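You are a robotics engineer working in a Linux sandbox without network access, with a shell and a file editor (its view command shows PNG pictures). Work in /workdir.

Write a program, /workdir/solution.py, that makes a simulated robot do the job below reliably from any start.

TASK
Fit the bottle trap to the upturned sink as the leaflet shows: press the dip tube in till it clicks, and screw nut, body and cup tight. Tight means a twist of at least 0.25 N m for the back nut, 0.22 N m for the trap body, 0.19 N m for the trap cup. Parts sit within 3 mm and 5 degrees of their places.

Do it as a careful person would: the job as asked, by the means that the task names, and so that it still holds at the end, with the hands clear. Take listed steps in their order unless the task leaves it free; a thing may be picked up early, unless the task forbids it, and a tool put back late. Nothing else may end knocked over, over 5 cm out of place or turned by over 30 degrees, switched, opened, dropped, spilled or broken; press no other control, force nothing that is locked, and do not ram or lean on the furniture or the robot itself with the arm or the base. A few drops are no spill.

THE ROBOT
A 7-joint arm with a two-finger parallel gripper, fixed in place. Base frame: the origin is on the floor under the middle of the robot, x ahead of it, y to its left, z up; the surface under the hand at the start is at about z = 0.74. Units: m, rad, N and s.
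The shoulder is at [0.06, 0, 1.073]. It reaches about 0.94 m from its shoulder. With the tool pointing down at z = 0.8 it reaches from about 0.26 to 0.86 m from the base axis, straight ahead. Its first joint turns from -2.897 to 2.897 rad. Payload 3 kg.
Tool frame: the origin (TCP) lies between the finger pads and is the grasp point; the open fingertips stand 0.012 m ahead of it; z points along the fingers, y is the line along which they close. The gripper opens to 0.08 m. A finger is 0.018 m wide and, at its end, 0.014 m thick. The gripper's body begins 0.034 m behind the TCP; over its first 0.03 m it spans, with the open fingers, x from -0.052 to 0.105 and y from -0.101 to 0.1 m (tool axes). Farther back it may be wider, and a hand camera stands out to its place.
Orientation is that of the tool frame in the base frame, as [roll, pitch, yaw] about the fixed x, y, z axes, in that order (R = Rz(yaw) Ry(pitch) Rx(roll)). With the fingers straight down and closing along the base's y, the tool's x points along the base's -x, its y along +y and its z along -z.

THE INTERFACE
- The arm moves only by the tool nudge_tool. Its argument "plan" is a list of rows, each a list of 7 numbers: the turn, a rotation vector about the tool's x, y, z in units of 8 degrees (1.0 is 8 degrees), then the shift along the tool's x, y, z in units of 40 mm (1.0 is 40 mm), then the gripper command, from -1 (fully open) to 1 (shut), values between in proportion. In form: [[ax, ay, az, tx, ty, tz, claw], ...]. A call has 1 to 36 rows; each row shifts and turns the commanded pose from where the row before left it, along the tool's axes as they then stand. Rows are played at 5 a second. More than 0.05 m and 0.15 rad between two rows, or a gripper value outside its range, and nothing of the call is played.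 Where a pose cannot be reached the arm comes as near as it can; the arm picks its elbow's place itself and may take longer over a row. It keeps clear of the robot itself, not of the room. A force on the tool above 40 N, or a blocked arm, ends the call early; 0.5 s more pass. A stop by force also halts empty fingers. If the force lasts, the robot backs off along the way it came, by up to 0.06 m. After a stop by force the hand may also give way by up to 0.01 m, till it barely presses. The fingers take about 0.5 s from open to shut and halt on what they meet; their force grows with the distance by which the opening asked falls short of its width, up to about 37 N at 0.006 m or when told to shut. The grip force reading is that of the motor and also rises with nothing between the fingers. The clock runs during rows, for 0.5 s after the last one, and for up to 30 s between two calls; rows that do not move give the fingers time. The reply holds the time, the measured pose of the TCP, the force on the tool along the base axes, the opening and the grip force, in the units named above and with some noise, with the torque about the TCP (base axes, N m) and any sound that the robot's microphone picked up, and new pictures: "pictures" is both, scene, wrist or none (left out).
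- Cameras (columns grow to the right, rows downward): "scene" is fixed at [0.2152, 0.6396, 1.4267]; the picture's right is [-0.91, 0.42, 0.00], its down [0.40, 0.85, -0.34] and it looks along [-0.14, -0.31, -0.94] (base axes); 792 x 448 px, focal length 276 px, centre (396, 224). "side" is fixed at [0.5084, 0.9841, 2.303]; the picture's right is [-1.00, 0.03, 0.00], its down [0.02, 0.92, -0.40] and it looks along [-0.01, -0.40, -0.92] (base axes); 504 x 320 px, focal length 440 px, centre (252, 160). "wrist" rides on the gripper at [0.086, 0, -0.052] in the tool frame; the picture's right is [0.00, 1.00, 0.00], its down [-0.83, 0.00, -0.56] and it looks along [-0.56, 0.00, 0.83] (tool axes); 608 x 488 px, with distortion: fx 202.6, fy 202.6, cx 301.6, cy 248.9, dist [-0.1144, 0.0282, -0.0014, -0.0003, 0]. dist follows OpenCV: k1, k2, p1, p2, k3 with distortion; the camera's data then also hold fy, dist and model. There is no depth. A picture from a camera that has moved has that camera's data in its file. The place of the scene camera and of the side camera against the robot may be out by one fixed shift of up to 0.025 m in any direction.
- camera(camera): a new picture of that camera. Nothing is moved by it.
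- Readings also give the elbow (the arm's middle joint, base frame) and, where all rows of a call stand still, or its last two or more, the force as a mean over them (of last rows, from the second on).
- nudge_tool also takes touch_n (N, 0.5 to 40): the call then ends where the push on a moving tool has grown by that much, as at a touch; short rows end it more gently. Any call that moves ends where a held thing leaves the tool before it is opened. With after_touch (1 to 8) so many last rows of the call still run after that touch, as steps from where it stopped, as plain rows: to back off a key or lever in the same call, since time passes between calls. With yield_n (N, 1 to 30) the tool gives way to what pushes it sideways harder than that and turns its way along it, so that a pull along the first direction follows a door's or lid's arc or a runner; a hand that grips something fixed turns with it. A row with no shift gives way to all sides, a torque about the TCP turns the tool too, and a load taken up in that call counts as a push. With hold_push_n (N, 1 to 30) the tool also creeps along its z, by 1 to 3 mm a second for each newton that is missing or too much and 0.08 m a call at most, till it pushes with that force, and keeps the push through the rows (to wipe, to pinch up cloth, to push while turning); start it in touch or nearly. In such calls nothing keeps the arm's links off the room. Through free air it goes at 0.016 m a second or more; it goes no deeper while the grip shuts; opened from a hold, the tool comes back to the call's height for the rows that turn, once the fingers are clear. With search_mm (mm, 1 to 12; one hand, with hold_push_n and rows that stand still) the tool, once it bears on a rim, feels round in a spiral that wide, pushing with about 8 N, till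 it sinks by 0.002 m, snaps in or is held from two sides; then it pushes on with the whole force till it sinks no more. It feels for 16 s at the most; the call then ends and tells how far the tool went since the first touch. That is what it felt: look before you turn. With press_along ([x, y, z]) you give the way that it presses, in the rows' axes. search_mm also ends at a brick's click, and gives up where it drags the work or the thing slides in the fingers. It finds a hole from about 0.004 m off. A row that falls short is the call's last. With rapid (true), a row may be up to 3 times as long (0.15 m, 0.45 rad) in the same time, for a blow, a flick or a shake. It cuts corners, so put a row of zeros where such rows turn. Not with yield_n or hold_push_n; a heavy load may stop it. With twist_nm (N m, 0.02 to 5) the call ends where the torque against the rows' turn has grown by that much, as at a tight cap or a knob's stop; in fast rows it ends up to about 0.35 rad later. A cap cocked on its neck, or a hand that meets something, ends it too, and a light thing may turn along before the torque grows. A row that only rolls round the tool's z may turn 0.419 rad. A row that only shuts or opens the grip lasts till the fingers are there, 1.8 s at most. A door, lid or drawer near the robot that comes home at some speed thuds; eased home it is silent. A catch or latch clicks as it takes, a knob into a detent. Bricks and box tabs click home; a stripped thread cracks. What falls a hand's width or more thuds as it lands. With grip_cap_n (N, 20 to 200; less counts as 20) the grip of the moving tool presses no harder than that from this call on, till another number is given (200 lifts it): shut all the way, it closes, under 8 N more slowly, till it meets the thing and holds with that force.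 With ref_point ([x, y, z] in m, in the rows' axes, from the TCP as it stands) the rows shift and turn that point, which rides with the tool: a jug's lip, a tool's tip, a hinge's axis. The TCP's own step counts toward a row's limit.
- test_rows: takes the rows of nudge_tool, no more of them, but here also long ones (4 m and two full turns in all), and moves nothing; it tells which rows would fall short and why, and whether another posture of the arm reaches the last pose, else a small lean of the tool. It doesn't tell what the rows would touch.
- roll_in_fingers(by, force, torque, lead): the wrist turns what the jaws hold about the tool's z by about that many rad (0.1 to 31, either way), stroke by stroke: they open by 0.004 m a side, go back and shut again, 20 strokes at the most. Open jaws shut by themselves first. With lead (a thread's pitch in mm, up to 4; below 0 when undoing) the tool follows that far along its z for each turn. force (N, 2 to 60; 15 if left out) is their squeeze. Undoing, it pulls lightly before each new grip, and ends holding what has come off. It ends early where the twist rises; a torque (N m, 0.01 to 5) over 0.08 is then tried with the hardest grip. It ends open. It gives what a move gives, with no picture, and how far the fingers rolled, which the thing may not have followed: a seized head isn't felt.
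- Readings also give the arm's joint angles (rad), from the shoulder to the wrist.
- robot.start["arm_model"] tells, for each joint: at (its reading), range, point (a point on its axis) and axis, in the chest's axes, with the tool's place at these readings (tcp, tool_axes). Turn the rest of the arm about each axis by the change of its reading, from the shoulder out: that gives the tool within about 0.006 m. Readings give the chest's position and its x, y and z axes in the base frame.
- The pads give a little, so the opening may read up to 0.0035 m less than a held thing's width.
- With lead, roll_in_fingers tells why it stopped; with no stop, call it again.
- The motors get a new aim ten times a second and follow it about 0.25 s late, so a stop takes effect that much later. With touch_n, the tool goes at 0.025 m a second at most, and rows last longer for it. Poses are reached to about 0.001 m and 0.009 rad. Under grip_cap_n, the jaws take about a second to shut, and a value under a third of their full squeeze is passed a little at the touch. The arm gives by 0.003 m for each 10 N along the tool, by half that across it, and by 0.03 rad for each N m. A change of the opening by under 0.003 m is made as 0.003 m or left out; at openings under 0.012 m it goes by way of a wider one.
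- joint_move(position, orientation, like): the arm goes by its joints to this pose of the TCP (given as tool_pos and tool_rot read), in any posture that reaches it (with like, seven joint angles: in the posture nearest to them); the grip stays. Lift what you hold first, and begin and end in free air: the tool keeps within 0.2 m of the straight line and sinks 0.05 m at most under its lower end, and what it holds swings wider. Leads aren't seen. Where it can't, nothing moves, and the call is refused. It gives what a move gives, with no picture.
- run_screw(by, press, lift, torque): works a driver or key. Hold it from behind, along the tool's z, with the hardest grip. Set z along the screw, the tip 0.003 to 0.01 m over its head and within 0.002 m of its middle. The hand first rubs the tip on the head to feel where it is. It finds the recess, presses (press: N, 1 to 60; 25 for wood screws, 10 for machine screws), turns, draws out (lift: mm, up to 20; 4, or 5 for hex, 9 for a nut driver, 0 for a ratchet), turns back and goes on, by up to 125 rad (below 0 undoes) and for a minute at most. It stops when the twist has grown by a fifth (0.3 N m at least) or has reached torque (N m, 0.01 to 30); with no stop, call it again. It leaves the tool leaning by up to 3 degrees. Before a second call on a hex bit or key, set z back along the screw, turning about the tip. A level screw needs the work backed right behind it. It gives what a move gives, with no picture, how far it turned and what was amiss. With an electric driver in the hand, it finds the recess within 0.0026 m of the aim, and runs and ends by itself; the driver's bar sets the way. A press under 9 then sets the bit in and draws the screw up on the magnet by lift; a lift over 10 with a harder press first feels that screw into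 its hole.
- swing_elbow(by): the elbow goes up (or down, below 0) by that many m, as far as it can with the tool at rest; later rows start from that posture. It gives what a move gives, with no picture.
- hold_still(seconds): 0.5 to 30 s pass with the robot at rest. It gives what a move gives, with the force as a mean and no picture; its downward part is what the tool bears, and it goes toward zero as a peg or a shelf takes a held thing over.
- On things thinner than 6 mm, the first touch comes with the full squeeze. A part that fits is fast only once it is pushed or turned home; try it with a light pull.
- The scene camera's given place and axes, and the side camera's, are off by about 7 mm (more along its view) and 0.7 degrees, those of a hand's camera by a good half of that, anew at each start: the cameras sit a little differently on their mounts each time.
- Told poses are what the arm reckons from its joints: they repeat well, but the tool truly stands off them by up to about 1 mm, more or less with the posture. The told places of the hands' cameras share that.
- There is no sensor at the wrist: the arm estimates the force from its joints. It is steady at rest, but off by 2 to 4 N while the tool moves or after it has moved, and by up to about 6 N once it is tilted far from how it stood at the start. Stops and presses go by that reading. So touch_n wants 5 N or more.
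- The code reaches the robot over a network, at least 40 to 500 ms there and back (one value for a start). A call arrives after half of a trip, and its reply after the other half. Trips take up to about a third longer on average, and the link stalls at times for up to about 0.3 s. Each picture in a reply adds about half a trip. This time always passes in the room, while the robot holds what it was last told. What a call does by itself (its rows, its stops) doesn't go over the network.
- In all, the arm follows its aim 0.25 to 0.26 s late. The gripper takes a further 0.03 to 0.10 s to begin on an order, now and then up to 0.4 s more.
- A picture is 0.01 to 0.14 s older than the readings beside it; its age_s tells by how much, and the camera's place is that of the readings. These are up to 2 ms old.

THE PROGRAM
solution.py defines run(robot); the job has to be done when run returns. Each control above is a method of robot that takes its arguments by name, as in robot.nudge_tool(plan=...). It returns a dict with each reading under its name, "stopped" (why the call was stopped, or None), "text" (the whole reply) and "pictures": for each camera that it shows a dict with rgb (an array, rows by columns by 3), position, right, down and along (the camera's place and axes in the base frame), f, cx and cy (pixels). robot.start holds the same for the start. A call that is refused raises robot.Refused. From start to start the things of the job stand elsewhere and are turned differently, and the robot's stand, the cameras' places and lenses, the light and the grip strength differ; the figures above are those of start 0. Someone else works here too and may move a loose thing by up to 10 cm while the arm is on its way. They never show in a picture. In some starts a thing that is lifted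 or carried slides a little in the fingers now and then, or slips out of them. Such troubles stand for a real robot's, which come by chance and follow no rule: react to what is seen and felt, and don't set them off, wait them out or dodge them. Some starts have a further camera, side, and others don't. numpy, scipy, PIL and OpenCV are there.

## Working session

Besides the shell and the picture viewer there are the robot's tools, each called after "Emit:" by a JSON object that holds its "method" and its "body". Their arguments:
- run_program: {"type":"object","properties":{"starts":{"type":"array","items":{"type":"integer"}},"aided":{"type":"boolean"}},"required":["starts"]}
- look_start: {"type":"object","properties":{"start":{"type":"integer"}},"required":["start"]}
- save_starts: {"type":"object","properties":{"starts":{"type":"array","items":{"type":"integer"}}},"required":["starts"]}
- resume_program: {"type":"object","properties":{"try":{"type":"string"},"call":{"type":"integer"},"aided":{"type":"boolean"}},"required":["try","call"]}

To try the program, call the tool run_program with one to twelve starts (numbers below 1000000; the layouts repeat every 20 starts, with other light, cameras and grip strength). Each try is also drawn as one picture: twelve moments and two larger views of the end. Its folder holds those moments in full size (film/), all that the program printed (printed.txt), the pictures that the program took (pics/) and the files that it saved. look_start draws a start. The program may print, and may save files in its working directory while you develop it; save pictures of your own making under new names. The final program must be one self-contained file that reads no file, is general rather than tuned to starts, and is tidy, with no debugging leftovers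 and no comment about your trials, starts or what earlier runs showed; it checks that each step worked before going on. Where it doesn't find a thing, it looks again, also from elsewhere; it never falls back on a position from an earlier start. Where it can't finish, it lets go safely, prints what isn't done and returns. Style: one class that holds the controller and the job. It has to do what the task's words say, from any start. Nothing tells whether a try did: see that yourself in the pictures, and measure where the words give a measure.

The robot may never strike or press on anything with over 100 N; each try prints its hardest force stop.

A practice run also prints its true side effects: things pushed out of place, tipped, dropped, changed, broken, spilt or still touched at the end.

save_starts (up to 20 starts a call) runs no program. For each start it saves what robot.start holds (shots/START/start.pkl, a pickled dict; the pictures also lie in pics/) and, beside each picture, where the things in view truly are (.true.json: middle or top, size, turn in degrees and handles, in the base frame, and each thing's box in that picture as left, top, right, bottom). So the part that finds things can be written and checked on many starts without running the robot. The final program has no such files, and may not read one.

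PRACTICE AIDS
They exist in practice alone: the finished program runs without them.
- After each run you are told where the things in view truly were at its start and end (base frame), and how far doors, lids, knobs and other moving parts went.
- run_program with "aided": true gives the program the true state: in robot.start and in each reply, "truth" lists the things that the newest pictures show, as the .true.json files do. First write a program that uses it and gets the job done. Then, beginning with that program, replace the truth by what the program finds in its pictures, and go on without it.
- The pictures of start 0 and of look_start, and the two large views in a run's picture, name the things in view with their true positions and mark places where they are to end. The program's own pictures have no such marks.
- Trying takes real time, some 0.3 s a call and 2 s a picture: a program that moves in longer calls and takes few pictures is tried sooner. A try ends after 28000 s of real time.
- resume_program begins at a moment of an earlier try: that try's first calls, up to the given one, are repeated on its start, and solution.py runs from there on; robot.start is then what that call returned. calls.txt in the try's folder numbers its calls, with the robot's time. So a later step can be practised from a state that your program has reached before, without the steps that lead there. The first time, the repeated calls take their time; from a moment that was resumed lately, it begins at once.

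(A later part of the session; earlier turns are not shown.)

```bash
cd /workdir; cat src/10_head.py src/20_init.py src/30_pictures.py
```

```text
"""Fits the bottle trap to the upturned sink, guided by the wrist camera and by touch."""
from functools import lru_cache
from types import SimpleNamespace

import cv2
import numpy as np
from scipy import ndimage
from scipy.spatial.transform import Rotation

MM = 0.001
DEG = np.pi / 180
X, Y, Z = np.eye(3)
TABLE = 0.74
BOARD = 0.752

# Turned parts: closed (radius, height) outlines in mm, the way up in which they are fitted.
OUTLINES = {
    'sink': [(0, 0), (130, 0), (130, 2.6), (115.9, 3), (107.8, 47), (103.7, 59.1), (97.8, 67), (90, 74.5), (75, 80), (45, 84),
             (37, 88), (21, 88), (21, 132.8), (19.8, 134), (16.1, 134), (16.1, 90), (0, 90)],
    'seal': [(23.2, 0), (27.6, 0), (29, 1.5), (29, 3.5), (27.6, 5), (23.2, 5), (21.8, 3.5), (21.8, 1.5)],
    'washer': [(21.7, 0), (28, 0), (28, 3.5), (21.7, 3.5)],
    'nut': [(21.2, 0), (28, 0), (28, 2), (24, 2), (24, 14), (21.2, 14)],
    'gasket': [(11.5, 0), (15.5, 0), (16, 7.5), (20, 7.5), (20, 11), (11.5, 11)],
    'body': [(21.5, 0), (26.8, 0), (27.5, 1), (27.5, 20), (26.8, 21), (22.5, 21), (22.5, 26), (26.2, 32), (26.2, 79),
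             (28.3, 79), (28.3, 82.5), (22.8, 82.5), (22.8, 95), (21.9, 96), (18.7, 96), (18.7, 45), (13.7, 45),
             (13.7, 26), (10, 26), (10, 17), (21.5, 17)],
    'tube': [(10.5, 0), (11.9, 0), (12.85, 2), (12.85, 98), (10.5, 98)],
    'cup': [(23, 0), (29, 0), (29, 21), (27.2, 21), (27.2, 43.5), (25.7, 48.5), (21, 51.5), (16, 53), (0, 53), (0, 50),
            (17, 50), (23, 45)],
}
HEXAGON = [(19, 2), (25.5, 2), (25.5, 14), (19, 14)]
OUTLET = [(13, 20), (16, 20), (16, 39), (20.5, 39), (20.5, 55), (16, 55), (16, 45), (13, 45)]
OUTLET_HEIGHT = 56 * MM
PARTS = ('seal', 'washer', 'nut', 'gasket', 'body', 'tube', 'cup')
RINGS = PARTS[:4]
BOARDS = ('ring board', 'peg board')

# How far a fit may shift and turn a thing that stands on a level.
SLIDING = (0.01, 0.01, 1e-5, 1e-5, 1e-5, 1e-5)
SWIVELLING = (0.01, 0.01, 1e-5, 1e-5, 1e-5, 0.1)

# The agreement with the pictures from which a thing counts as seen.
SURE = {'sink': 0.45, 'seal': 0.5, 'washer': 0.5, 'nut': 0.45, 'gasket': 0.5, 'body': 0.3, 'tube': 0.28, 'cup': 0.35}

# Lightness, red and blue tint of each thing (log units), how much these vary, and the radius (mm) of its patch.
LOOKS = {
    'sink': ((-1.6, 0, 0), (0.5, 0.2, 0.2), 12),
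    'seal': ((-0.9, 0, 0), (0.3, 0.1, 0.1), 24),
    'washer': ((-0.35, -0.24, 0.35), (0.4, 0.15, 0.18), 24),
    'nut': ((-0.3, 0.17, -0.5), (0.6, 0.12, 0.13), 24),
    'gasket': ((-0.5, 0.75, -0.07), (0.4, 0.25, 0.15), 16),
    'body': ((0.35, -0.01, -0.02), (0.2, 0.07, 0.07), 26),
    'tube': ((-0.2, -0.04, 0.04), (0.18, 0.05, 0.045), 13),
    'cup': ((0.35, -0.01, -0.02), (0.2, 0.07, 0.07), 22),
}

# Width at the grip, opening asked to hold it, and how low on the part the fingers may reach (mm, best first).
GRIPS = {
    'seal': (8.5, 0, (-2.5, 0.8)),
    'washer': (56, 50, (-3.5, -1.5, 0.8)),
    'nut': (51, 0, (5.5,)),
    'gasket': (40, 0, (4,)),
    'body': (45.6, 0, (85.5,)),
    'tube': (26, 0, (75,)),
    'cup': (54.6, 0, (25,)),
}

# Height of each part's bottom over the table (mm): where it meets a rim, where it has found its way, and at home.
HEIGHTS = {
    'seal': (134, 134, 88),
    'washer': (134, 98, 93),
    'nut': (134, 106, 97),
    'gasket': (134, 132.5, 127),
    'body': (138, 130, 121),
    'tube': (217, 149, 147),
    'cup': (217, 212.5, 202.5),
}
SEAL_WALL = 24.5 * MM
LAID_ON = ('seal', 'gasket')
THREADED = ('nut', 'body', 'cup')
STROKE = 4 * np.pi / 3
APPROACH = 36 * MM
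STILL = (np.zeros(3), np.zeros(3))

# Balls that hold the wrist (tool x and z from the flange, radius) and the forearm (aside, back, radius).
WRIST_BALLS = ((0, -0.02, 0.066), (0, -0.07, 0.066), (0, -0.13, 0.07), (0.055, -0.025, 0.04), (-0.055, -0.025, 0.04))
FOREARM_BALLS = ((0, 0, 0.07), (0.045, 0, 0.07), (0.09, 0, 0.075), (0.085, 0.07, 0.065), (0.075, 0.13, 0.062),
                 (0.04, 0.19, 0.075), (0, 0.25, 0.075))

# Height and width (mm) at which a lying part may be taken square to its axis.
ACROSS = {
    'nut': ((7, 51), (-1.5, 54)),
    'gasket': ((5.5, 40), (-4.5, 40)),
    'body': ((92.7, 45.6), (10.5, 55)),
    'tube': [(height, 26) for height in (49, 36, 62, 23, 75, 10, 88)],
    'cup': ((33, 54.6), (10.5, 58)),
}

# Slants (degrees from the part's axis) of the grasps by which a part is fitted, and of those that stand it up.
FITTING_SLANTS = {'body': (0,), 'cup': (0,), 'tube': (-63, -68, -58, -73, -53, -48)}
RING_SLANTS = (0, 10, -10, 20, -20, 30, -30)
SKEWS = (0, 20, -20, 35, -35, 50, -50)
RIGHTING_SLANTS = (58, -58, 52, -52, 64, -64, 46, -46, 40, -40, 30, -30, 20, -20, 10, -10)


def unit(v):
    return v / np.maximum(np.linalg.norm(v, axis=-1, keepdims=True), 1e-12)


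def turn(vector):
    return Rotation.from_rotvec(vector).as_matrix()


def turn_of(R):
    return Rotation.from_matrix(R).as_rotvec()


def axes(z, x):
    """The rotation with the given z axis and its x axis as near as may be to x."""
    z = unit(np.asarray(z, float))
    x = unit(x - z * (z @ x))
    return np.column_stack([x, np.cross(z, x), z])


def pose(p=(0, 0, 0), R=np.eye(3)):
    T = np.eye(4)
    T[:3, :3], T[:3, 3] = R, p
    return T


def shifted(T, by):
    return pose(T[:3, 3] + by, T[:3, :3])


def place(T, points):
    return points @ T[:3, :3].T + T[:3, 3]


def local(T, points):
    return (points - T[:3, 3]) @ T[:3, :3]


def heading(angle):
    return np.array([np.cos(angle), np.sin(angle), 0.0])


def bearing(v):
    return np.arctan2(v[1], v[0])


def tilt_of(T):
    return np.arccos(np.clip(T[2, 2], -1, 1))


def level_grid(half, step):
    line = np.arange(-half, half + step / 2, step)
    return np.stack(np.broadcast_arrays(line, line[:, None], 0), -1).reshape(-1, 3)


def sample(image, uv):
    """Interpolated values of an image at an array of (column, row) places."""
    flat = uv.reshape(-1, 2).astype(np.float32)
    rows = np.resize(flat, (-(-len(flat) // 1000), 1000, 2))
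    values = cv2.remap(image, rows, None, cv2.INTER_LINEAR)
    return values.reshape((-1,) + image.shape[2:])[:len(flat)].reshape(uv.shape[:-1] + image.shape[2:])


def lathe(outline, facets=48, frame=np.eye(4)):
    """A solid turned from an outline: its edges (point, tangent, two normals), skin points and distance function."""
    corners = np.array(outline, float) * MM
    sides = np.roll(corners, -1, 0) - corners
    normals = unit(sides[:, ::-1] * [1, -1])
    pitch = 2 * np.pi / facets
    cell = 0.25 * MM if corners.max() < 0.11 else 0.5 * MM
    pad = 10 * MM
    low, high = np.array([-pad, corners[:, 1].min() - pad]), corners.max(0) + pad
    inside = np.zeros(np.ceil((high - low) / cell).astype(int)[::-1] + 1, np.uint8)
    for mirror in (1, -1):
        cv2.fillPoly(inside, [np.round((corners * [mirror, 1] - low) / cell).astype(np.int32)], 1)
    table = (ndimage.distance_transform_edt(1 - inside) - ndimage.distance_transform_edt(inside) + inside) * cell

    def spin(rz, angle):
        return np.stack(np.broadcast_arrays(rz[0] * np.cos(angle), rz[0] * np.sin(angle), rz[1]), -1)

    def distance(points):
        p = local(frame, points)
        r = np.hypot(p[..., 0], p[..., 1])
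        if facets < 12:
            r = r * np.cos((np.arctan2(p[..., 1], p[..., 0]) + pitch / 2) % pitch - pitch / 2)
        rc, zc = np.minimum(r, high[0]), np.clip(p[..., 2], low[1], high[1])
        beyond = np.hypot(r - rc, p[..., 2] - zc)
        near = table[((zc - low[1]) / cell + 0.5).astype(int), ((rc - low[0]) / cell + 0.5).astype(int)]
        return np.where(beyond > 0, np.hypot(r - rc + pad * (r > rc), np.abs(p[..., 2] - zc) + pad * (p[..., 2] != zc)),
                        near).clip(near)

    edges, skin = [], []
    seams = (np.arange(facets) + 0.5) * pitch
    for corner, side, normal, before in zip(corners, sides, normals, np.roll(normals, 1, 0)):
        if corner[0] > 0:
            count = 24 if corners[:, 0].max() < 0.015 else 48 if corner[0] < 0.1 else 144
            around = (np.arange(count) + 0.5) * 2 * np.pi / count
            facing = np.round(around / pitch) * pitch if facets < 12 else around
            edges.append(np.stack([spin((corner[0] / np.cos(around - facing), corner[1]), around),
                                   spin((1, 0), facing + np.pi / 2), spin(before, facing), spin(normal, facing)], 1))
        count = int(np.ceil(np.linalg.norm(side) / (3.5 * MM)))
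        for k in range(count):
            r, z = corner + side * (k + 0.5) / count
            if r > 0:
                points = spin((r / np.cos(pitch / 2), z), seams)
                skin.append(points)
                if abs(side[1]) > 1.9 * MM:
                    edges.append(np.stack([points, spin(unit(side), seams), spin(normal, seams - pitch / 2),
                                           spin(normal, seams + pitch / 2)], 1))
    edges = np.concatenate(edges) @ frame[:3, :3].T
    edges[:, 0] += frame[:3, 3]
    return SimpleNamespace(edges=edges, skin=place(frame, np.concatenate(skin)), distance=distance)


def block(low, high, frame=np.eye(4), spacing=8 * MM):
    """A box between two corners given in mm, described like a turned solid."""
    low, high = np.array(low) * MM, np.array(high) * MM
    centre, half = (low + high) / 2, (high - low) / 2

    def distance(points):
        q = np.abs(local(frame, points) - centre) - half
        return np.linalg.norm(np.maximum(q, 0), axis=-1) + np.minimum(q.max(-1), 0)

    edges = []
    for i in range(3):
        t, u, v = np.roll(np.eye(3), -i, 0)
        count = int(np.ceil(2 * half[i] / spacing))
        edges += [[centre + half * (t * ((2 * k + 1) / count - 1) + a * u + b * v), t, a * u, b * v]
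                  for a in (-1, 1) for b in (-1, 1) for k in range(count)]
    edges = np.array(edges) @ frame[:3, :3].T
    edges[:, 0] += frame[:3, 3]
    grid = np.stack(np.meshgrid(*[np.linspace(-1, 1, int(np.ceil(2 * h / spacing)) + 1) for h in half]), -1)
    skin = centre + half * grid[np.abs(grid).max(-1) == 1]
    return SimpleNamespace(edges=edges, skin=place(frame, skin), distance=distance)


def union(*solids):
    """Several solids as one shape, with the ball that holds it."""
    def distance(points):
        return np.min([solid.distance(points) for solid in solids], 0)

    edges = np.concatenate([solid.edges for solid in solids])
    skin = np.concatenate([solid.skin for solid in solids])
    centre = (skin.min(0) + skin.max(0)) / 2
    return SimpleNamespace(edges=edges[distance(edges[:, 0]) > -0.6 * MM], skin=skin[distance(skin) > -0.6 * MM],
                           distance=distance, centre=centre, radius=np.linalg.norm(skin - centre, axis=1).max())


def squashed(shape, across):
    """A rubber part as the fingers make it: narrower along y."""
    scale = np.array([1, across, 1])
    edges = np.concatenate([shape.edges[:, :1] * scale, unit(shape.edges[:, 1:2] * scale),
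                            unit(shape.edges[:, 2:] / scale)], 1)
    return SimpleNamespace(edges=edges, skin=shape.skin * scale, distance=lambda p: shape.distance(p / scale),
                           centre=shape.centre, radius=shape.radius)


def build_shapes():
    solids = {name: [lathe(outline)] for name, outline in OUTLINES.items()}
    solids['nut'].append(lathe(HEXAGON, facets=6))
    solids['body'].append(lathe(OUTLET, frame=pose(OUTLET_HEIGHT * Z, axes(X, Y))))
    board = block((-130, -145, 0), (130, 145, 12))
    solids['ring board'] = [board] + [block((x - 4, -20, 12), (x + 4, 50, 20)) for x in (-73, -37, 37, 73)]
    solids['peg board'] = [board, lathe([(0, 12), (9, 12), (9, 42), (0, 42)], frame=pose((-0.07, 0.11, 0)))]
    card = block((-210, 0, 0), (210, 2, 305), pose(-96 * MM * Y, turn(-30 * DEG * X)), 15 * MM)
    prop = block((-205, 40, 0), (205, 97, 180), spacing=20 * MM)
    prop.edges = prop.edges[:0]
    solids['leaflet'] = [card, prop]
    return {name: union(*parts) for name, parts in solids.items()}


@lru_cache(maxsize=64)
def hand_skin(opening):
    """Points on the hand in the tool frame, and the room that each needs."""
    outline = np.array([(12, -18), (0, -10), (0, 12), (14, 12), (14, -2), (25, -18), (25, -34)])
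    side = np.concatenate([np.linspace(a, b, int(np.linalg.norm(b - a) / 4) + 1, endpoint=False)
                           for a, b in zip(outline, outline[1:])]) * MM
    fingers = np.array([(x * MM, way * (opening / 2 + y), z)
                        for way in (-1, 1) for x in (-9, -4.5, 0, 4.5, 9) for y, z in side])
    return np.concatenate([fingers, PALM]), np.r_[np.zeros(len(fingers)), np.full(len(PALM), 3 * MM)]


PROBES = [radius * MM * heading(2 * np.pi * k / count)
          for radius, count in ((0, 1), (0.9, 6), (1.8, 10), (2.7, 12)) for k in range(count)]
TUBE_FLIP = pose(98 * MM * Z, turn(np.pi * Y))
PALM = np.concatenate([block(low, high, spacing=14 * MM).skin for low, high in (
    ((-23, -102, -54), (23, 102, -34)), ((-33, -104, -125), (33, 104, -54)), ((-53, -25, -100), (-33, 25, -44)),
    ((64, -23, -85), (106, 23, -34)), ((33, -12, -110), (64, 12, -60)))])



class TrapFitter:
    """The controller (pictures, arm and hand) and the job."""

    def __init__(self, robot):
        self.robot = robot
        self.reading = robot.start
        self.sounds = ''
        self.aim = self.tool
        self.opening = self.reading['opening']
        self.shapes = build_shapes()
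        self.things = {}
        self.stacked = []
        self.done = []
        self.held = None
        self.load = None
        self.span = None
        self.tried = []
        self.overview = []
        self.chamfers = [None, None]

        camera = robot.start['pictures']['wrist']
        eye = pose(camera['position'], axes(camera['along'], np.array(camera['right'])))
        self.told_mount = np.linalg.inv(self.tool) @ eye
        self.mount = self.told_mount.copy()

        arm, chest = robot.start['arm_model'], np.array(robot.start['chest position'])
        self.joint_zero = np.array(arm['at'])
        self.joint_low, self.joint_high = np.array(arm['range']).T
        self.joint_points, self.joint_axes = arm['point'] + chest, unit(np.array(arm['axis']))
        self.tool_zero = pose(arm['tcp'] + chest, Rotation.from_matrix(np.array(arm['tool_axes']).T).as_matrix())

    @property
    def tool(self):
        return pose(self.reading['tool_pos'], Rotation.from_euler('xyz', self.reading['tool_rot']).as_matrix())

    @property
    def joints(self):
        return np.array(self.reading['joint angles'])
    # ------------------------------------------------------------------ pictures

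    def develop(self, picture):
        """A wrist picture as lightness and two tints (the grey palm being neutral), with the run of its edges."""
        level = picture['rgb'].astype(np.float32) + 12
        split = np.array([[1 / 3, 1, 0], [1 / 3, -1, -1], [1 / 3, 0, 1]], np.float32)
        tint, plain = np.log(level) @ split, level @ split
        smooth = np.dstack([cv2.GaussianBlur(plain[..., 0], (0, 0), 0.6), 1.5 * cv2.GaussianBlur(plain[..., 1:], (0, 0), 1.0)])
        around = cv2.GaussianBlur(plain[..., 0], (0, 0), 10)[..., None]
        du, dv = (cv2.Scharr(smooth, -1, i, 1 - i) / 32 / around for i in (1, 0))
        power = (du * du + dv * dv).sum(-1)
        floor = max(6 * float(np.median(power)), 1e-4)
        grain = np.dstack([(du * du - dv * dv).sum(-1), 2 * (du * dv).sum(-1)]) / (power + floor)[..., None]
        palm = np.median(tint[-40:, 150:-150].reshape(-1, 3), 0)
        tint -= [np.median(tint[:-130, :, 0]), palm[1], palm[2]]
        return SimpleNamespace(tool=self.tool, opening=self.reading['opening'],
                               tint=cv2.GaussianBlur(tint, (0, 0), 0.9), warmth=level[..., 0] - level[..., 2],
                               slopes=np.dstack([du, dv]), floor=np.sqrt(floor),
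                               grain=grain, haze=cv2.GaussianBlur(grain, (0, 0), 1.5),
                               lens={key: picture[key] for key in ('f', 'fy', 'cx', 'cy', 'dist')})

    def project(self, view, points):
        p = local(view.tool @ self.mount, points)
        depth = np.maximum(p[..., 2], 1e-3)
        x, y = np.clip(p[..., 0] / depth, -9, 9), np.clip(p[..., 1] / depth, -9, 9)
        k1, k2, p1, p2, k3 = view.lens['dist']
        r2 = x * x + y * y
        gain = 1 + r2 * (k1 + r2 * (k2 + r2 * k3))
        return np.stack([view.lens['cx'] + view.lens['f'] * (x * gain + 2 * p1 * x * y + p2 * (r2 + 2 * x * x)),
                         view.lens['cy'] + view.lens['fy'] * (y * gain + p1 * (r2 + 2 * y * y) + 2 * p2 * x * y)], -1)

    def in_sight(self, view, points):
        """Which points lie within the picture and are not behind the palm or a finger."""
        uv = self.project(view, points)
        seen = (uv > 6).all(-1) & (uv < np.array(view.tint.shape[1::-1]) - 7).all(-1)
        p, eye = local(view.tool, points), self.mount[:3, 3]
        for x in (11 * MM, 0, -11 * MM):
            share = (eye[0] - x) / np.maximum(eye[0] - p[..., 0], 1e-6)
            hit = eye + (p - eye) * share[..., None]
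            out, z = np.abs(hit[..., 1]) - view.opening / 2, hit[..., 2]
            finger = (z < 14 * MM) & (out > -1.5 * MM) & (out < np.interp(z, (-0.018, 0), (0.028, 0.016)))
            seen &= ~((share < 1) & (finger | (z < -26 * MM)))
        return seen

    def gap(self, points, names, within=np.inf, floor=TABLE):
        """The distance of points from the table and from the named things, exact up to `within`."""
        gap = points[..., 2] - floor
        for name in names:
            shape, p = self.shapes[name], local(self.things[name], points)
            near = np.linalg.norm(p - shape.centre, axis=-1) < shape.radius + within
            if near.any():
                gap[near] = np.minimum(gap[near], shape.distance(p[near]))
        return gap

    def others(self, *names):
        return [name for name in self.things if name not in names]

    def unhidden(self, view, points, hiders, margin=0):
        """Which points are not behind the named things, nor within a margin of them."""
        if not hiders:
            return np.ones(len(points), bool)
        sight = unit((view.tool @ self.mount)[:3, 3] - points)
        rays = points[:, None] + sight[:, None] * np.arange(2, 100, 3)[:, None] * MM
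        return self.gap(rays, hiders, margin, -1).min(1) > margin

    def contour(self, view, name, T, hiders=()):
        """The visible outline and creases of a thing at pose T.

        Returns points, tangents, whether each is outline, and how many there would be with nothing in the way.
        """
        shape, eye = self.shapes[name], (view.tool @ self.mount)[:3, 3]
        edges = shape.edges
        sight = unit(local(T, eye) - edges[:, 0])
        first, second = (edges[:, 2] * sight).sum(1), (edges[:, 3] * sight).sum(1)
        outline = first * second < 0
        keep = outline | ((first > 0) & (second > 0) & ((edges[:, 2] * edges[:, 3]).sum(1) < 0.6))
        edges, sight, outline = edges[keep], sight[keep], outline[keep]
        reach = np.linspace(0.05, 1, 28) ** 1.7 * min(2 * shape.radius, 0.12)
        rays = (edges[:, 0] + 0.3 * MM * (edges[:, 2] + edges[:, 3]))[:, None] + sight[:, None] * reach[:, None]
        points = place(T, edges[:, 0])
        clear = shape.distance(rays).min(1) > -0.1 * MM
        margin = 3 * MM * (name == 'sink' or name in self.done)
        keep = clear & self.in_sight(view, points) & self.unhidden(view, points, hiders, margin)
        return points[keep], edges[keep, 1] @ T[:3, :3].T, outline[keep], clear.sum()

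    def trace(self, view, points, tangents):
        """Where contour points fall in a picture, and the contour's normals there."""
        uv = self.project(view, points)
        along = unit(self.project(view, points + 0.1 * MM * tangents) - uv)
        return uv, along[..., ::-1] * [1, -1]

    def agreement(self, grain, uv, normals):
        """From -1 to 1 for each contour point: how well an edge of the picture runs along it."""
        value = sample(grain, uv)
        return (value[..., 0] * (normals[..., 0] ** 2 - normals[..., 1] ** 2)
                + value[..., 1] * 2 * normals[..., 0] * normals[..., 1])

    def score(self, name, T, views, hiders=(), showing=0.75):
        """The mean agreement of a thing's contour with the pictures, less where under a given share of it shows."""
        total = seen = whole = 0
        for view in views:
            points, tangents, _, count = self.contour(view, name, T, hiders)
            seen, whole = seen + len(points), whole + count
            if len(points):
                total += self.agreement(view.grain, *self.trace(view, points, tangents)).sum()
        return total / max(seen, showing * whole, 30)

    def edge_offsets(self, view, points, tangents, spread):
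        """Seeks the picture's edge across each contour point.

        Returns the way (px per m) in which the point moves across its contour, the edge's offset (px) and a weight.
        """
        uv, normals = self.trace(view, points, tangents)
        across = unit(np.cross(points - (view.tool @ self.mount)[:3, 3], tangents))
        gain = ((self.project(view, points + 0.1 * MM * across) - uv) * normals).sum(1) / (0.1 * MM)
        steps = np.arange(-np.ceil(4 * spread) - 1, np.ceil(4 * spread) + 2) / 2
        line = uv[:, None] + normals[:, None] * steps[:, None]
        du, dv = sample(view.slopes[..., :3], line), sample(view.slopes[..., 3:], line)
        nu, nv = normals[:, 0, None, None], normals[:, 1, None, None]
        slope = np.linalg.norm(du * nu + dv * nv, axis=-1)
        clean = np.maximum(slope ** 2 - ((du * nv - dv * nu) ** 2).sum(-1), 0)
        left, mid, right = slope[:, :-2], slope[:, 1:-1], slope[:, 2:]
        strength = clean[:, 1:-1] / (mid ** 2 + 2 * view.floor ** 2) * ((mid >= left) & (mid > right))
        rows, best = np.arange(len(uv)), np.argmax(strength * np.sqrt(mid) * np.exp(-0.5 * (steps[1:-1] / spread) ** 2), 1)
        left, mid, right = left[rows, best], mid[rows, best], right[rows, best]
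        offset = steps[1:-1][best] + np.clip(0.25 * (right - left) / (2 * mid - left - right + 1e-9), -0.25, 0.25)
        return across * gain[:, None], offset, strength[rows, best]

    def fit(self, name, T, views, leeway, hiders=(), spreads=(4, 3, 2, 1.5, 1, 1), calibrate=False):
        """Draws a thing's pose onto the pictures' edges. leeway: how far it may shift and turn along x, y, z."""
        start, centre = T, self.shapes[name].centre
        prior = 1 / np.r_[leeway, [5 * MM] * 3, [0.4 * DEG] * 3][:12 if calibrate else 6]
        for spread in spreads:
            pivot, rows, offsets, weights = place(T, centre), [], [], []
            for view in views:
                points, tangents, outline, _ = self.contour(view, name, T, hiders)
                if len(points):
                    way, offset, weight = self.edge_offsets(view, points, tangents, spread)
                    eye = view.tool @ self.mount
                    rows.append(np.hstack([way, np.cross(points - pivot, way), -way @ eye[:3, :3],
                                           -np.cross(points - eye[:3, 3], way) @ eye[:3, :3]])[:, :len(prior)])
                    offsets.append(offset)
                    weights.append(weight * np.where(outline, 1, 0.6))
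            if not rows:
                break
            rows, offsets, weights = np.concatenate(rows), np.concatenate(offsets), np.concatenate(weights)
            drift = np.linalg.inv(self.told_mount) @ self.mount
            moved = np.r_[pivot - place(start, centre), turn_of(T[:3, :3] @ start[:3, :3].T),
                          drift[:3, 3], turn_of(drift[:3, :3])][:len(prior)]
            step = np.zeros(len(prior))
            for scale in (1.5, 1, 0.7, 0.5, 0.5):
                w = weights / (1 + ((offsets - rows @ step) / (scale * spread)) ** 2) ** 2
                step = np.linalg.solve((rows.T * w) @ rows + np.diag(prior ** 2), (rows.T * w) @ offsets - prior ** 2 * moved)
            R = turn(step[3:6]) @ T[:3, :3]
            T = pose(pivot + step[:3] - R @ centre, R)
            if calibrate:
                self.mount = self.mount @ pose(step[6:9], turn(step[9:]))
        return T
```

```bash
cd /workdir; cat src/40_finding.py src/50_arm.py
```

```text
    # ------------------------------------------------------------------ finding things

    def chart(self, views, centre, half, height):
        """The pictures' tints laid onto a level plane around a centre, known things left out."""
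        line = np.arange(-half, half, 3 * MM)
        cells = np.stack(np.broadcast_arrays(centre[0] + line, centre[1] + line[:, None], height), -1)
        total, count = np.zeros(cells.shape, np.float32), np.zeros(cells.shape[:2], np.float32)
        for view in views:
            free = np.ones(view.tint.shape[:2], np.float32)
            for name in self.others(*BOARDS):
                skin = place(self.things[name], self.shapes[name].skin[::3])
                skin = skin[local(view.tool @ self.mount, skin)[:, 2] > 0.02]
                if len(skin):
                    outline = np.clip(self.project(view, skin), -300, 900).astype(np.int32)
                    cv2.fillConvexPoly(free, cv2.convexHull(outline), 0)
            uv = self.project(view, cells)
            weight = sample(free, uv) * self.in_sight(view, cells)
            weight /= (np.linalg.norm(cells - (view.tool @ self.mount)[:3, 3], axis=-1) / 0.3) ** 6
            total += sample(view.tint, uv) * weight[..., None]
            count += weight
        return cells, total / np.maximum(count, 1e-9)[..., None], count > 1e-9

    @staticmethod
    def likeness(name, tint):
        usual, spread, _ = LOOKS[name]
        return np.exp(-0.5 * (((tint - usual) / spread) ** 2).sum(-1))

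    def patches(self, name, views, centre, half):
        """Places that have the colour of a thing, the likeliest first."""
        height = TABLE + 134 * MM if name == 'sink' else BOARD + min(self.shapes[name].centre[2], 20 * MM)
        cells, tint, seen = self.chart(views, centre, half, height)
        grey = np.clip(tint[..., 0] * 60 + 128, 0, 255).astype(np.uint8)
        tint[..., 0] -= (cv2.medianBlur(grey, 51) - 128.0) / 60 * (name != 'sink')
        like, size = self.likeness(name, tint) * seen, LOOKS[name][2] / 3
        like = ndimage.gaussian_filter(like, 0.8 * size) - 0.7 * ndimage.gaussian_filter(like, 2.2 * size)
        peaks = (like == ndimage.maximum_filter(like, 15)) & (like > 0.02)
        return cells[peaks][np.argsort(-like[peaks])]

    @staticmethod
    def attitudes(name):
        """The ways in which a part may be turned at rest, in groups."""
        def spun(R, count, span=2 * np.pi):
            return [turn(Z * span * k / count) @ R for k in range(count)]

        def leaning(ways, *angles):
            return [turn(heading(k * np.pi / 6) * angle * DEG) @ R for angle in angles for k in range(12) for R in ways]

        upright, flipped, lying = np.eye(3), turn(np.pi * X), turn(np.pi / 2 * X)
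        if name == 'nut':
            level = [spun(R, 3, np.pi / 3) for R in (upright, flipped)]
            return [ways + leaning(ways, 20) for ways in level] + [leaning(level[0][::2], 50, 75, 102, 130)]
        if name == 'gasket':
            return [[R] + leaning([R], 22) for R in (upright, flipped)] + [leaning([upright], 50, 75, 105, 130)]
        if name == 'body':
            return [spun(lying, 30) + spun(lying.T, 30), spun(upright, 18) + spun(flipped, 12)]
        if name == 'tube':
            return [spun(lying, 24, np.pi) + [upright], leaning([upright], 78, 60)]
        if name == 'cup':
            return [[R] + leaning([R], 12) for R in (upright, flipped)] + [spun(lying, 18)]
        return [[upright] + leaning([upright], 15), leaning([upright], 35, 55, 75)]

    def resting(self, name, R, spot):
        """The pose of a thing that is turned by R and has been let down onto the table, a board or the sink at a spot."""
        shape = self.shapes[name]
        T = pose(spot * [1, 1, 0] - R @ shape.centre * [1, 1, 0], R)
        skin = place(T, shape.skin[::3])
        support = np.full(len(skin), TABLE)
        for board in BOARDS:
            support[(np.abs(local(self.things[board], skin)[:, :2]) < (0.128, 0.143)).all(1)] = BOARD
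        if np.linalg.norm((spot - self.axis())[:2]) < 0.1:
            radii, heights = np.array(OUTLINES['sink'][10:2:-1]).T * MM
            support = TABLE + np.interp(np.linalg.norm((skin - self.axis())[:, :2], axis=1), radii, heights)
        return shifted(T, Z * (support - skin[:, 2]).max())

    def sweep(self, name, views, guesses, shifts, hiders=()):
        """Tries each guessed pose at all shifts and returns them at their best places, the best first."""
        found = []
        for T in guesses:
            total = np.zeros(len(shifts))
            for view in views:
                points, tangents, _, count = self.contour(view, name, T, hiders)
                some = np.linspace(0, len(points) - 1, min(len(points), 70)).astype(int)
                if len(points) > max(0.12 * count, 10):
                    _, normals = self.trace(view, points[some], tangents[some])
                    total += self.agreement(view.haze, self.project(view, points[some] + shifts[:, None]), normals).mean(1)
            found.append((total.max(), shifted(T, shifts[total.argmax()])))
        return [T for _, T in sorted(found, key=lambda item: -item[0])]

    def colour_share(self, name, T, views, hiders=()):
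        """How much of a part's visible skin has the part's tint."""
        shape, shares = self.shapes[name], [0.0]
        skin = shape.skin[::max(len(shape.skin) // 300, 1)]
        for view in views:
            sight = unit(local(T, (view.tool @ self.mount)[:3, 3]) - skin)
            rays = skin[:, None] + sight[:, None] * np.geomspace(1.5 * MM, 2 * shape.radius, 16)[:, None]
            points = place(T, skin[shape.distance(rays).min(1) > 0.5 * MM])
            points = points[self.in_sight(view, points) & self.unhidden(view, points, hiders)]
            if len(points) > 10:
                off = (sample(view.tint, self.project(view, points)) - LOOKS[name][0]) / LOOKS[name][1]
                shares.append(np.mean(np.linalg.norm(off * [0.5, 1, 1], axis=1) < 2))
        return max(shares)

    def merit(self, name, T, views, showing=0.75):
        """How well a part at pose T explains the pictures, by edges and colour, and fits among the other things."""
        others = self.others(name, self.held)
        sunk = -self.gap(place(T, self.shapes[name].skin[::5]), others, 0).min()
        unusual = name not in ('body', 'tube') and T[2, 2] < 0.7
        return (self.score(name, T, views, others, showing) * min(self.colour_share(name, T, views, others) / 0.6, 1)
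                * np.interp(sunk, (4 * MM, 12 * MM), (1, 0.3)) * (0.9 if unusual else 1))

    def match(self, name, views, spot, half):
        """The best pose of a loose part near a spot, with its merit."""
        guesses = [self.things[name]] if name in self.things else []
        for group in self.attitudes(name):
            guesses += self.sweep(name, views, [self.resting(name, R, spot) for R in group], level_grid(half, 3 * MM))[:3]
        poses = [self.fit(name, T, views, [6 * MM] * 3 + [0.2] * 3, self.others(name, *BOARDS)) for T in guesses]
        return max(((self.merit(name, T, views), T) for T in poses), key=lambda item: item[0])

    def candidates(self, name, views, centre, half):
        """Poses that a loose part may have anywhere in a region, with their merits, the best first."""
        long, found = name in ('body', 'tube'), []
        spots = [(spot, 36 if long else 18) for spot in self.patches(name, views, centre, half)[:12 if long else 5]]
        on_sink = [self.axis() + 62 * MM * heading(k * np.pi / 4) for k in range(8 * (not long))]
        for spot, reach in spots + [(spot, 24) for spot in on_sink if np.linalg.norm((spot - centre)[:2]) < half]:
            found.append(self.match(name, views, spot, reach * MM))
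            if found[-1][0] > SURE[name] + 0.22:
                break
        return sorted(found, key=lambda item: -item[0])

    def seek(self, name, views, centre, half):
        return next(iter(self.candidates(name, views, centre, half)), (0, None))

    def spot_sink(self, view):
        """The sink's best pose in one picture of the table, found by its dark bore, with its score."""
        best = (0, None)
        for spot in self.patches('sink', [view], view.tool[:3, 3], 0.6)[:8]:
            T = self.sweep('sink', [view], [pose([*spot[:2], TABLE])], level_grid(15 * MM, 3 * MM))[0]
            T = self.fit('sink', T, [view], SLIDING)
            best = max(best, (self.score('sink', T, [view]), T), key=lambda item: item[0])
        return best

    def spot_furniture(self, views):
        """Finds the boards on both sides of the sink and the leaflet behind it."""
        sink = self.things['sink'][:3, 3]
        row = bearing(sink) - np.pi / 2
        for name, sides in (('ring board', (np.pi, 0)), ('peg board', (0, np.pi)), ('leaflet', (np.pi / 2,))):
            guesses = [pose(sink + 0.33 * heading(row + side), turn(Z * (row + yaw)))
                       for side in sides for yaw in np.arange(-36, 37, 4) * DEG]
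            poses = [self.fit(name, T, views, SWIVELLING, ['sink'])
                     for T in self.sweep(name, views, guesses, level_grid(0.16, 8 * MM))[:6]]
            poses = [T for T in poses if all(np.linalg.norm((T - other)[:3, 3]) > 0.2 for other in self.things.values())]
            self.things[name] = max(poses, key=lambda T: self.score(name, T, views, ['sink']))

    # ------------------------------------------------------------------ arm and hand

    def chain(self, postures):
        """The tool's places and axes, and the joints' points and axes, for rows of joint angles."""
        R, t = np.tile(np.eye(3), (len(postures), 1, 1)), np.zeros((len(postures), 3))
        points, ways = [], []
        for point, axis, change in zip(self.joint_points, self.joint_axes, (postures - self.joint_zero).T):
            points.append(R @ point + t)
            ways.append(R @ axis)
            R = R @ turn(change[:, None] * axis)
            t = points[-1] - R @ point
        return R @ self.tool_zero[:3, 3] + t, R @ self.tool_zero[:3, :3], np.stack(points, 1), np.stack(ways, 1)

    def solve(self, T, postures):
        """Draws rows of joint angles toward a tool pose; returns those that get there."""
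        for count in range(44):
            p, R, points, ways = self.chain(postures)
            error = np.hstack([T[:3, 3] - p, 0.3 * turn_of(T[:3, :3] @ R.transpose(0, 2, 1))])
            if np.abs(error).max() < 1e-4:
                break
            J = np.concatenate([np.cross(ways, p[:, None] - points), 0.3 * ways], 2)
            relax = postures * [0, 0, -0.3, 0, -0.1, 0, 0] * (count < 14)
            rest = error - (relax[:, None] @ J)[:, 0]
            step = relax + (J @ np.linalg.solve(J.transpose(0, 2, 1) @ J + 4e-4 * np.eye(6), rest[..., None]))[..., 0]
            step /= np.maximum(np.abs(step).max(1, keepdims=True) / 0.4, 1)
            postures = np.clip(postures + step, np.maximum(self.joint_low + 0.1, [-9, -9, -9, 0.62, -9, -9, -9]),
                               self.joint_high - 0.1)
        return postures[np.linalg.norm(error, axis=1) < 0.5 * MM]

    def strain(self, postures):
        """Small for postures that are far from the joints' ends and have the elbow up."""
        share = (2 * postures - self.joint_low - self.joint_high) / (self.joint_high - self.joint_low)
        return (share ** 6).sum(-1) + 0.3 * postures[..., 2] ** 2 + 0.05 * postures[..., 4] ** 2

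    def within_reach(self, T):
        return np.linalg.norm(place(T, -0.21 * Z) - self.joint_points[1]) < 0.81

    def posture(self, T):
        """The easiest joint angles for a tool pose that keep the arm off things, or None."""
        if not self.within_reach(T):
            return None
        facing = bearing(T[:3, 3] - self.joint_points[0])
        postures = self.solve(T, np.array([(facing, 0.5, 0, 1.9, fifth, 0.7, seventh)
                                           for fifth in (-1.2, 0, 1.2) for seventh in (-2.8, -0.8, 1.2)]))
        postures = [q for q in postures[np.argsort(self.strain(postures))] if self.arm_room(q[None]) > 0]
        return postures[0] if postures else None

    def arm_room(self, postures):
        """The least gap between the wrist or forearm and the things."""
        _, R, points, ways = self.chain(postures)
        balls = [(points[:, 6] + R @ (x, 0, z), radius) for x, z, radius in WRIST_BALLS]
        balls += [(points[:, 5] + ways[:, 5] * aside - ways[:, 4] * back, radius)
                  for aside, back, radius in FOREARM_BALLS]
        centres, radii = zip(*balls)
        return (self.gap(np.array(centres), self.others(self.held), 0.1).T - radii).min()

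    def room(self, T, opening, ignore=(), load=None):
        """The least gap (up to 40 mm) between the things and the hand at a tool pose, with a part in it if given."""
        points, need = hand_skin(opening)
        names = self.others(self.held, *ignore)
        gap = (self.gap(place(T, points), names, 0.045) - need).min()
        if load is not None:
            gap = min(gap, self.gap(place(T @ load, self.shapes[self.held].skin[::5]), names, 0.045).min())
        return min(gap, 0.04)

    def call(self, control, aim, **arguments):
        """Works a control that is to end at a commanded pose; returns whether a stop that was asked for ended it."""
        self.reading = getattr(self.robot, control)(**arguments)
        self.sounds += str(self.reading.get('heard') or '')
        stop = self.reading['stopped'] or ''
        if 'measured one' in stop:
            aim = self.tool
        elif stop or 'hold_push_n' in arguments:
            way = unit((aim - self.aim)[:3, 3]) if stop else aim[:3, 2]
            aim = shifted(aim, way * (way @ (self.tool - aim)[:3, 3]))
        miss = np.linalg.inv(aim) @ self.tool
        astray = np.linalg.norm(miss[:3, 3]) > 4 * MM or np.linalg.norm(turn_of(miss[:3, :3])) > 0.06
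        self.aim = self.tool if astray else aim
        if stop and 'asked' not in stop:
            raise RuntimeError(stop)
        return bool(stop)

    def play(self, steps, **options):
        """Plays (turn, shift) steps in the tool's axes; returns whether a stop that was asked for ended them."""
        claw = float(np.clip(1 - self.opening / 0.04, -1, 1))
        for first in range(0, len(steps), 36):
            aim, plan = self.aim, []
            for spin, shift in steps[first:first + 36]:
                aim = aim @ pose(shift, turn(spin))
                plan.append([*(spin / (8 * DEG)).tolist(), *(shift / (40 * MM)).tolist(), claw])
            if self.call('nudge_tool', aim, plan=plan, **options):
                return True
        return False

    def move(self, goal, pace=20 * MM, **options):
        """Moves the tool straight to a pose, by `pace` a row."""
        spin, shift = turn_of(self.aim[:3, :3].T @ goal[:3, :3]), local(self.aim, goal[:3, 3])
        count = int(max(np.linalg.norm(shift) / pace, np.linalg.norm(spin) / 0.14)) + 1
        return self.play([(spin / count, shift / count @ turn(spin * k / count)) for k in range(count)], **options)

    def rise(self, height, pace=20 * MM, **options):
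        return self.move(shifted(self.aim, Z * height), pace, **options)

    def withdraw(self, distance=APPROACH):
        self.move(self.aim @ pose(-distance * Z), 8 * MM)

    def roll(self, angle, pace, lead_in=0, **options):
        count = int(abs(angle) / pace) + 1
        return self.play([STILL] * lead_in + [(Z * angle / count, np.zeros(3))] * count, **options)

    def push(self, *forces):
        """Presses along the tool with each force in turn; a push is also best taken off in this way."""
        for force in forces:
            self.play([STILL] * 7, hold_push_n=force)

    def grip(self, opening):
        self.opening = min(opening, 0.08)
        self.play([STILL])

    def route(self, goal, posture, height):
        """A way to a tool pose that crosses at a height: the two poses up there and the second's joint angles."""
        ends = []
        for T, q in ((self.tool, self.joints), (goal, posture)):
            lift = max(height - T[2, 3], 0)
            tops = (shifted(T, lift * share * (Z - inward * heading(bearing(T[:3, 3]))))
                    for share in (1, 0.6, 0.3, 0) for inward in (0, 0.25, 0.6))
            reached = ((top, q[None] if np.allclose(top, T) else self.solve(top, q[None])) for top in tops)
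            ends.append(next((T, top, found[0]) for top, found in reached if len(found)))
        for T, top, _ in ends:
            need = min(self.room(T, self.opening, load=self.load) - 2 * MM, 8 * MM)
            if any(self.room(shifted(T, (top - T)[:3, 3] * share), self.opening, load=self.load) < need
                   for share in np.linspace(0, 1, int((top - T)[2, 3] / 0.02) + 2)[1:]):
                return None
        (_, first, start), (_, second, end) = ends
        postures = np.linspace(start, end, int(np.abs(end - start).max() / 0.05) + 3)
        places, turns, _, _ = self.chain(postures)
        if (self.arm_room(postures) < 0.01
                or any(self.room(pose(p, R), self.opening, load=self.load) < 0.022 for p, R in zip(places, turns))):
            return None
        return first, second, postures

    def cross(self, goal):
        """Goes up, over and down to a tool pose, as low as the things allow; returns whether there was a way."""
        posture = self.posture(goal)
        if posture is None:
            raise RuntimeError('a pose is out of reach')
        for lifts_left in (2, 1, 0):
            heights = np.arange(min(self.tool[2, 3], goal[2, 3]), 1.25, 0.03)
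            route = next(filter(None, (self.route(goal, posture, height) for height in heights)), None)
            if route is None:
                return False
            first, second, postures = route
            if first[2, 3] < self.tool[2, 3] + 2 * MM:
                break
            self.move(first, 30 * MM)
            if not lifts_left or np.abs(self.joints - postures[0]).max() < 0.25:
                break
        self.swing(second, postures)
        if not np.allclose(second, goal):
            self.move(goal, 25 * MM)
        return True

    def travel(self, goal):
        """Goes through free air to a tool pose, by way of a high and easy one if need be."""
        facing = bearing(self.tool[:3, 3])
        high = pose(0.45 * heading(facing) + 1.17 * Z, self.downward(facing))
        if not (self.cross(goal) or self.cross(high) and self.cross(goal)):
            raise RuntimeError('there is no free way')

    def swing(self, goal, postures):
        """Goes by the joints along postures to a pose, in halves where the whole way is refused."""
        try:
            self.call('joint_move', goal, position=goal[:3, 3].tolist(), like=postures[-1].tolist(),
                      orientation=Rotation.from_matrix(goal[:3, :3]).as_euler('xyz').tolist())
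        except self.robot.Refused:
            if len(postures) < 5:
                self.move(goal, 30 * MM)
                return
            middle = len(postures) // 2
            p, R, _, _ = self.chain(postures[middle:middle + 1])
            self.swing(pose(p[0], R[0]), postures[:middle + 1])
            self.swing(goal, postures[middle:])
```

```bash
cd /workdir; cat src/60_looking.py
```

```text
    # ------------------------------------------------------------------ looking

    def picture(self):
        self.play([STILL], pictures='wrist')
        return self.develop(self.reading['pictures']['wrist'])

    @staticmethod
    def downward(facing, lean=0.0):
        """The tool pointing down with its camera looking along a bearing, leaning that way."""
        return turn(heading(facing - np.pi / 2) * lean) @ axes(-Z, -heading(facing))

    def look_from(self, target, choices):
        """A picture from the first (side, lean, distance, angle off the camera's axis) that the arm can take."""
        for side, lean, distance, off in choices:
            R = self.downward(bearing(target) + side, lean)
            sight = R @ self.mount[:3, :3] @ [0, -np.sin(off), np.cos(off)]
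            T = pose(target - sight * distance - R @ self.mount[:3, 3], R)
            if self.room(T, self.opening, load=self.load) > 0.02 and self.posture(T) is not None:
                self.travel(T)
                return [self.picture()]
        return []

    def look_at(self, target, distance, sides=(0.7, -0.7), lean=0.1):
        """Pictures of a place from several sides."""
        views = []
        for side in sides if self.joints[6] < 0 else sides[::-1]:
            views += self.look_from(target, [(side * share, lean + more, distance + back, 0.17)
                                             for back in (0, 0.04, 0.1, 0.18) for share in (1, 0.6, 0.3)
                                             for more in (0, 0.2, 0.4)])
        return views

    def survey(self):
        """Finds the sink, calibrates the wrist camera on it, and finds the boards, the leaflet and the parts."""
        facing = bearing(self.tool[:3, 3])
        for side in (0, -0.6, -1.2, 0.6, -1.8, 1.2):
            self.travel(pose(0.45 * heading(facing + side) + 1.2 * Z, self.downward(facing + side)))
            score, T = self.spot_sink(self.picture())
            if score > 0.45:
                break
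        else:
            raise RuntimeError('the sink is not to be seen')
        self.things['sink'] = T
        facing, reach = bearing(T[:3, 3]), np.linalg.norm(T[:2, 3])
        for side, further in ((0.55, 0.08), (-0.55, 0.08), (0, -0.03)):
            self.travel(pose((reach + further) * heading(facing + side) + 1.13 * Z, self.downward(facing + side)))
            self.overview.append(self.picture())
        self.things['sink'] = self.fit('sink', T, self.overview, SLIDING, spreads=(8, 6, 4, 3, 2))
        self.spot_furniture(self.overview)

        views = self.overview[-1:]
        for choice in ((0.3, 0.4, 0.12, -0.1), (1.5, 0.1, 0.2, 0.3), (2.9, -0.2, 0.25, 0.2), (0, 0, 0.13, 0.1),
                       (-1.5, 0.1, 0.12, 0), (-1.9, -0.3, 0.14, 0.5)):
            views += self.look_from(self.things['sink'][:3, 3] + 134 * MM * Z, [choice])
        self.things['sink'] = self.fit('sink', self.things['sink'], views, SLIDING,
                                       spreads=(8, 6, 4, 3, 2, 1.5, 1, 1), calibrate=True)

        for board, names in (('peg board', ('body', 'cup', 'tube')), ('ring board', RINGS[::-1])):
            views = self.look_at(self.things[board][:3, 3] + 0.03 * heading(facing), 0.3, lean=0)
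            self.things[board] = self.fit(board, self.things[board], views, SWIVELLING, spreads=(6, 4, 3, 2, 1, 1))
            for name in names:
                merit, T = self.seek(name, views, self.things[board][:3, 3], 0.24)
                if merit > SURE[name]:
                    self.things[name] = T

    def centre(self, name):
        return place(self.things[name], self.shapes[name].centre)

    def note_pose(self, name, T):
        """Records a loose part's pose, at rest on its support; of the tube's two ends, the same stays its bottom."""
        shape, way = self.shapes[name], T[:3, 2]
        level = unit(way * Z if abs(way[2]) > 0.5 else way * (X + Y))
        if level @ way > np.cos(2.5 * DEG) and (name != 'body' or way[2] > 0.5):
            R = axes(level, T[:3, 0])
            T = pose(place(T, shape.centre) - R @ shape.centre, R)
        sunk = -self.gap(place(T, shape.skin), set(BOARDS) & set(self.things), 3 * MM).min()
        T = shifted(T, Z * np.clip(sunk, -MM, MM) * (sunk > -2 * MM))
        if name == 'tube' and name in self.things:
            old = self.things[name]
            if old[:3, 2] @ T[:3, 2] < 0:
                T = T @ TUBE_FLIP
            if np.linalg.norm(T[:3, 3] - old[:3, 3]) > 0.04:
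                self.chamfers = [None, None]
        self.things[name] = T

    def confirm_loose(self, name, spot):
        """Looks closely for a part near a spot and at its neighbours; returns whether it is there."""
        views = self.look_at(spot, 0.2)
        merit, T = self.match(name, views, spot, 24 * MM)
        if merit < SURE[name]:
            return False
        if np.linalg.norm(place(T, self.shapes[name].centre) - spot) > 0.03:
            views += self.look_at(place(T, self.shapes[name].centre), 0.2, (0.2,))
        self.note_pose(name, self.fit(name, T, views, [3 * MM] * 3 + [0.1] * 3, self.others(name, *BOARDS),
                                      (1.5, 1, 1)))
        for other in set(PARTS) & set(self.others(name, *self.stacked)):
            if np.linalg.norm(self.centre(other) - spot) < 0.15:
                self.recheck(other, views)
        return True

    def recheck(self, name, views):
        """Follows a neighbour that may have been shifted."""
        T = self.fit(name, self.things[name], views, [3 * MM] * 3 + [0.1] * 3, self.others(name, *BOARDS), (2, 1.5, 1))
        merit = self.merit(name, T, views)
        if merit < SURE[name]:
            old, spot = self.things[name], self.centre(name)
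            del self.things[name]
            merit, T = self.seek(name, views, spot, 0.14)
            self.things[name] = old
        if merit > SURE[name]:
            self.note_pose(name, T)

    def locate(self, name):
        """Finds a loose part: where it last was, then around there, then all over the table."""
        if name in self.things and self.confirm_loose(name, self.centre(name)):
            return
        sink = self.things['sink'][:3, 3]
        regions = [self.things[board][:3, 3] for board in BOARDS][::1 if name in RINGS else -1]
        regions.append(sink)
        if name in self.things:
            regions.insert(0, self.centre(name))
            del self.things[name]
        if name == 'tube':
            self.chamfers = [None, None]
        for distance, sides in ((0.3, (0.7, -0.7)), (0.42, (1.5, 0, -1.5))):
            for region in regions:
                views = self.look_at(region * [1, 1, 0] + BOARD * Z, distance, sides, lean=0)
                for merit, T in self.candidates(name, views, region, 0.8 * distance)[:3]:
                    if merit > 0.7 * SURE[name] and self.confirm_loose(name, place(T, self.shapes[name].centre)):
                        return
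        raise RuntimeError(f'the {name} is not to be found')

    def shift_sink(self, T):
        change = T[:3, 3] - self.things['sink'][:3, 3]
        for name in ['sink'] + self.stacked:
            self.things[name] = shifted(self.things[name], change)

    def track_sink(self, views):
        """Follows the sink and what is on it; returns whether it is about where it was."""
        old, hiders = self.things['sink'], self.others('sink', 'leaflet', *BOARDS)
        T = self.fit('sink', old, views, SLIDING, hiders, (4, 3, 2, 1, 1))
        if self.score('sink', T, views, hiders, 0.2) < SURE['sink']:
            return False
        self.shift_sink(T)
        return True

    def locate_sink(self):
        """Finds the sink again from high up, after it has been moved."""
        for sides in ((0.6, -0.6), (1.4, 0, -1.4)):
            views = self.look_at(self.things['sink'][:3, 3] + 0.1 * Z, 0.38, sides, lean=0)
            self.shift_sink(self.sweep('sink', views, [self.things['sink']], level_grid(0.14, 4 * MM))[0])
            if self.track_sink(views):
                if 'body' in self.done:
                    spun = [self.things['body'] @ pose(R=turn(Z * yaw * DEG)) for yaw in range(0, 360, 8)]
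                    self.things['body'] = self.sweep('body', views, spun, np.zeros((1, 3)))[0]
                return
        raise RuntimeError('the sink is not to be seen')

    def apparent_shift(self, shape, T, other):
        """How far apart two poses of a shape in the tool frame look to the camera, its own spin aside."""
        skin = self.shapes[shape].skin[::7]
        points = place(T, skin)
        change = place(pose(other[:3, 3], axes(other[:3, 2], T[:3, 0])), skin) - points
        return np.linalg.norm(np.cross(change, unit(points - self.mount[:3, 3])), axis=1).max()

    def check_load(self, view, strict=True):
        """Measures how the held part sits between the fingers; if strict, it must be seen there as well as felt."""
        name = shape = self.held
        if view.opening < self.opening + 2 * MM:
            raise RuntimeError(f'the {name} has left the hand')
        if name == 'gasket':
            shape = 'held gasket'
            self.shapes[shape] = squashed(self.shapes[name], max(view.opening / self.span, 0.2))
        views = [SimpleNamespace(**{**vars(view), 'tool': np.eye(4)})]
        steady = self.fit(shape, self.load, views, (1 * MM, 0.1 * MM, 0.1 * MM, 0.003, 0.001, 0.02))
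        shifts, slid = level_grid(14 * MM, MM)[:, [0, 2, 1]], []
        for angles, leeway, doubt in (([0], 0.001, 0.04), (np.arange(-60, 61, 4), 0.1, 0.08)):
            guesses = self.sweep(shape, views, [pose(R=turn(Y * angle * DEG)) @ self.load for angle in angles], shifts)
            slid += [(doubt, self.fit(shape, T, views, (5 * MM, 0.2 * MM, 5 * MM, leeway / 5, leeway, 0.05)))
                     for T in [self.load] + guesses[:3]]
        pad = level_grid(12 * MM, 2 * MM)[:, [0, 2, 1]] * [0.75, 1, 1] + view.opening / 2 * Y
        slid = [(self.score(shape, T, views, showing=0.4) - doubt, T) for doubt, T in slid
                if self.shapes[shape].distance(local(T, pad)).min() < 2.5 * MM
                and self.apparent_shift(shape, steady, T) > 1.6 * MM + 0.03 * self.shapes[shape].centre[2]]
        score, self.load = max([(self.score(shape, steady, views, showing=0.4), steady)]
                               + [item for item in slid if item[0] > 0.45], key=lambda item: item[0])
        self.things[name] = view.tool @ self.load
        if strict and (score < 0.7 * SURE[name] or self.colour_share(name, self.load, views) < 0.3):
            raise RuntimeError(f'the {name} is not seen in the hand')
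```

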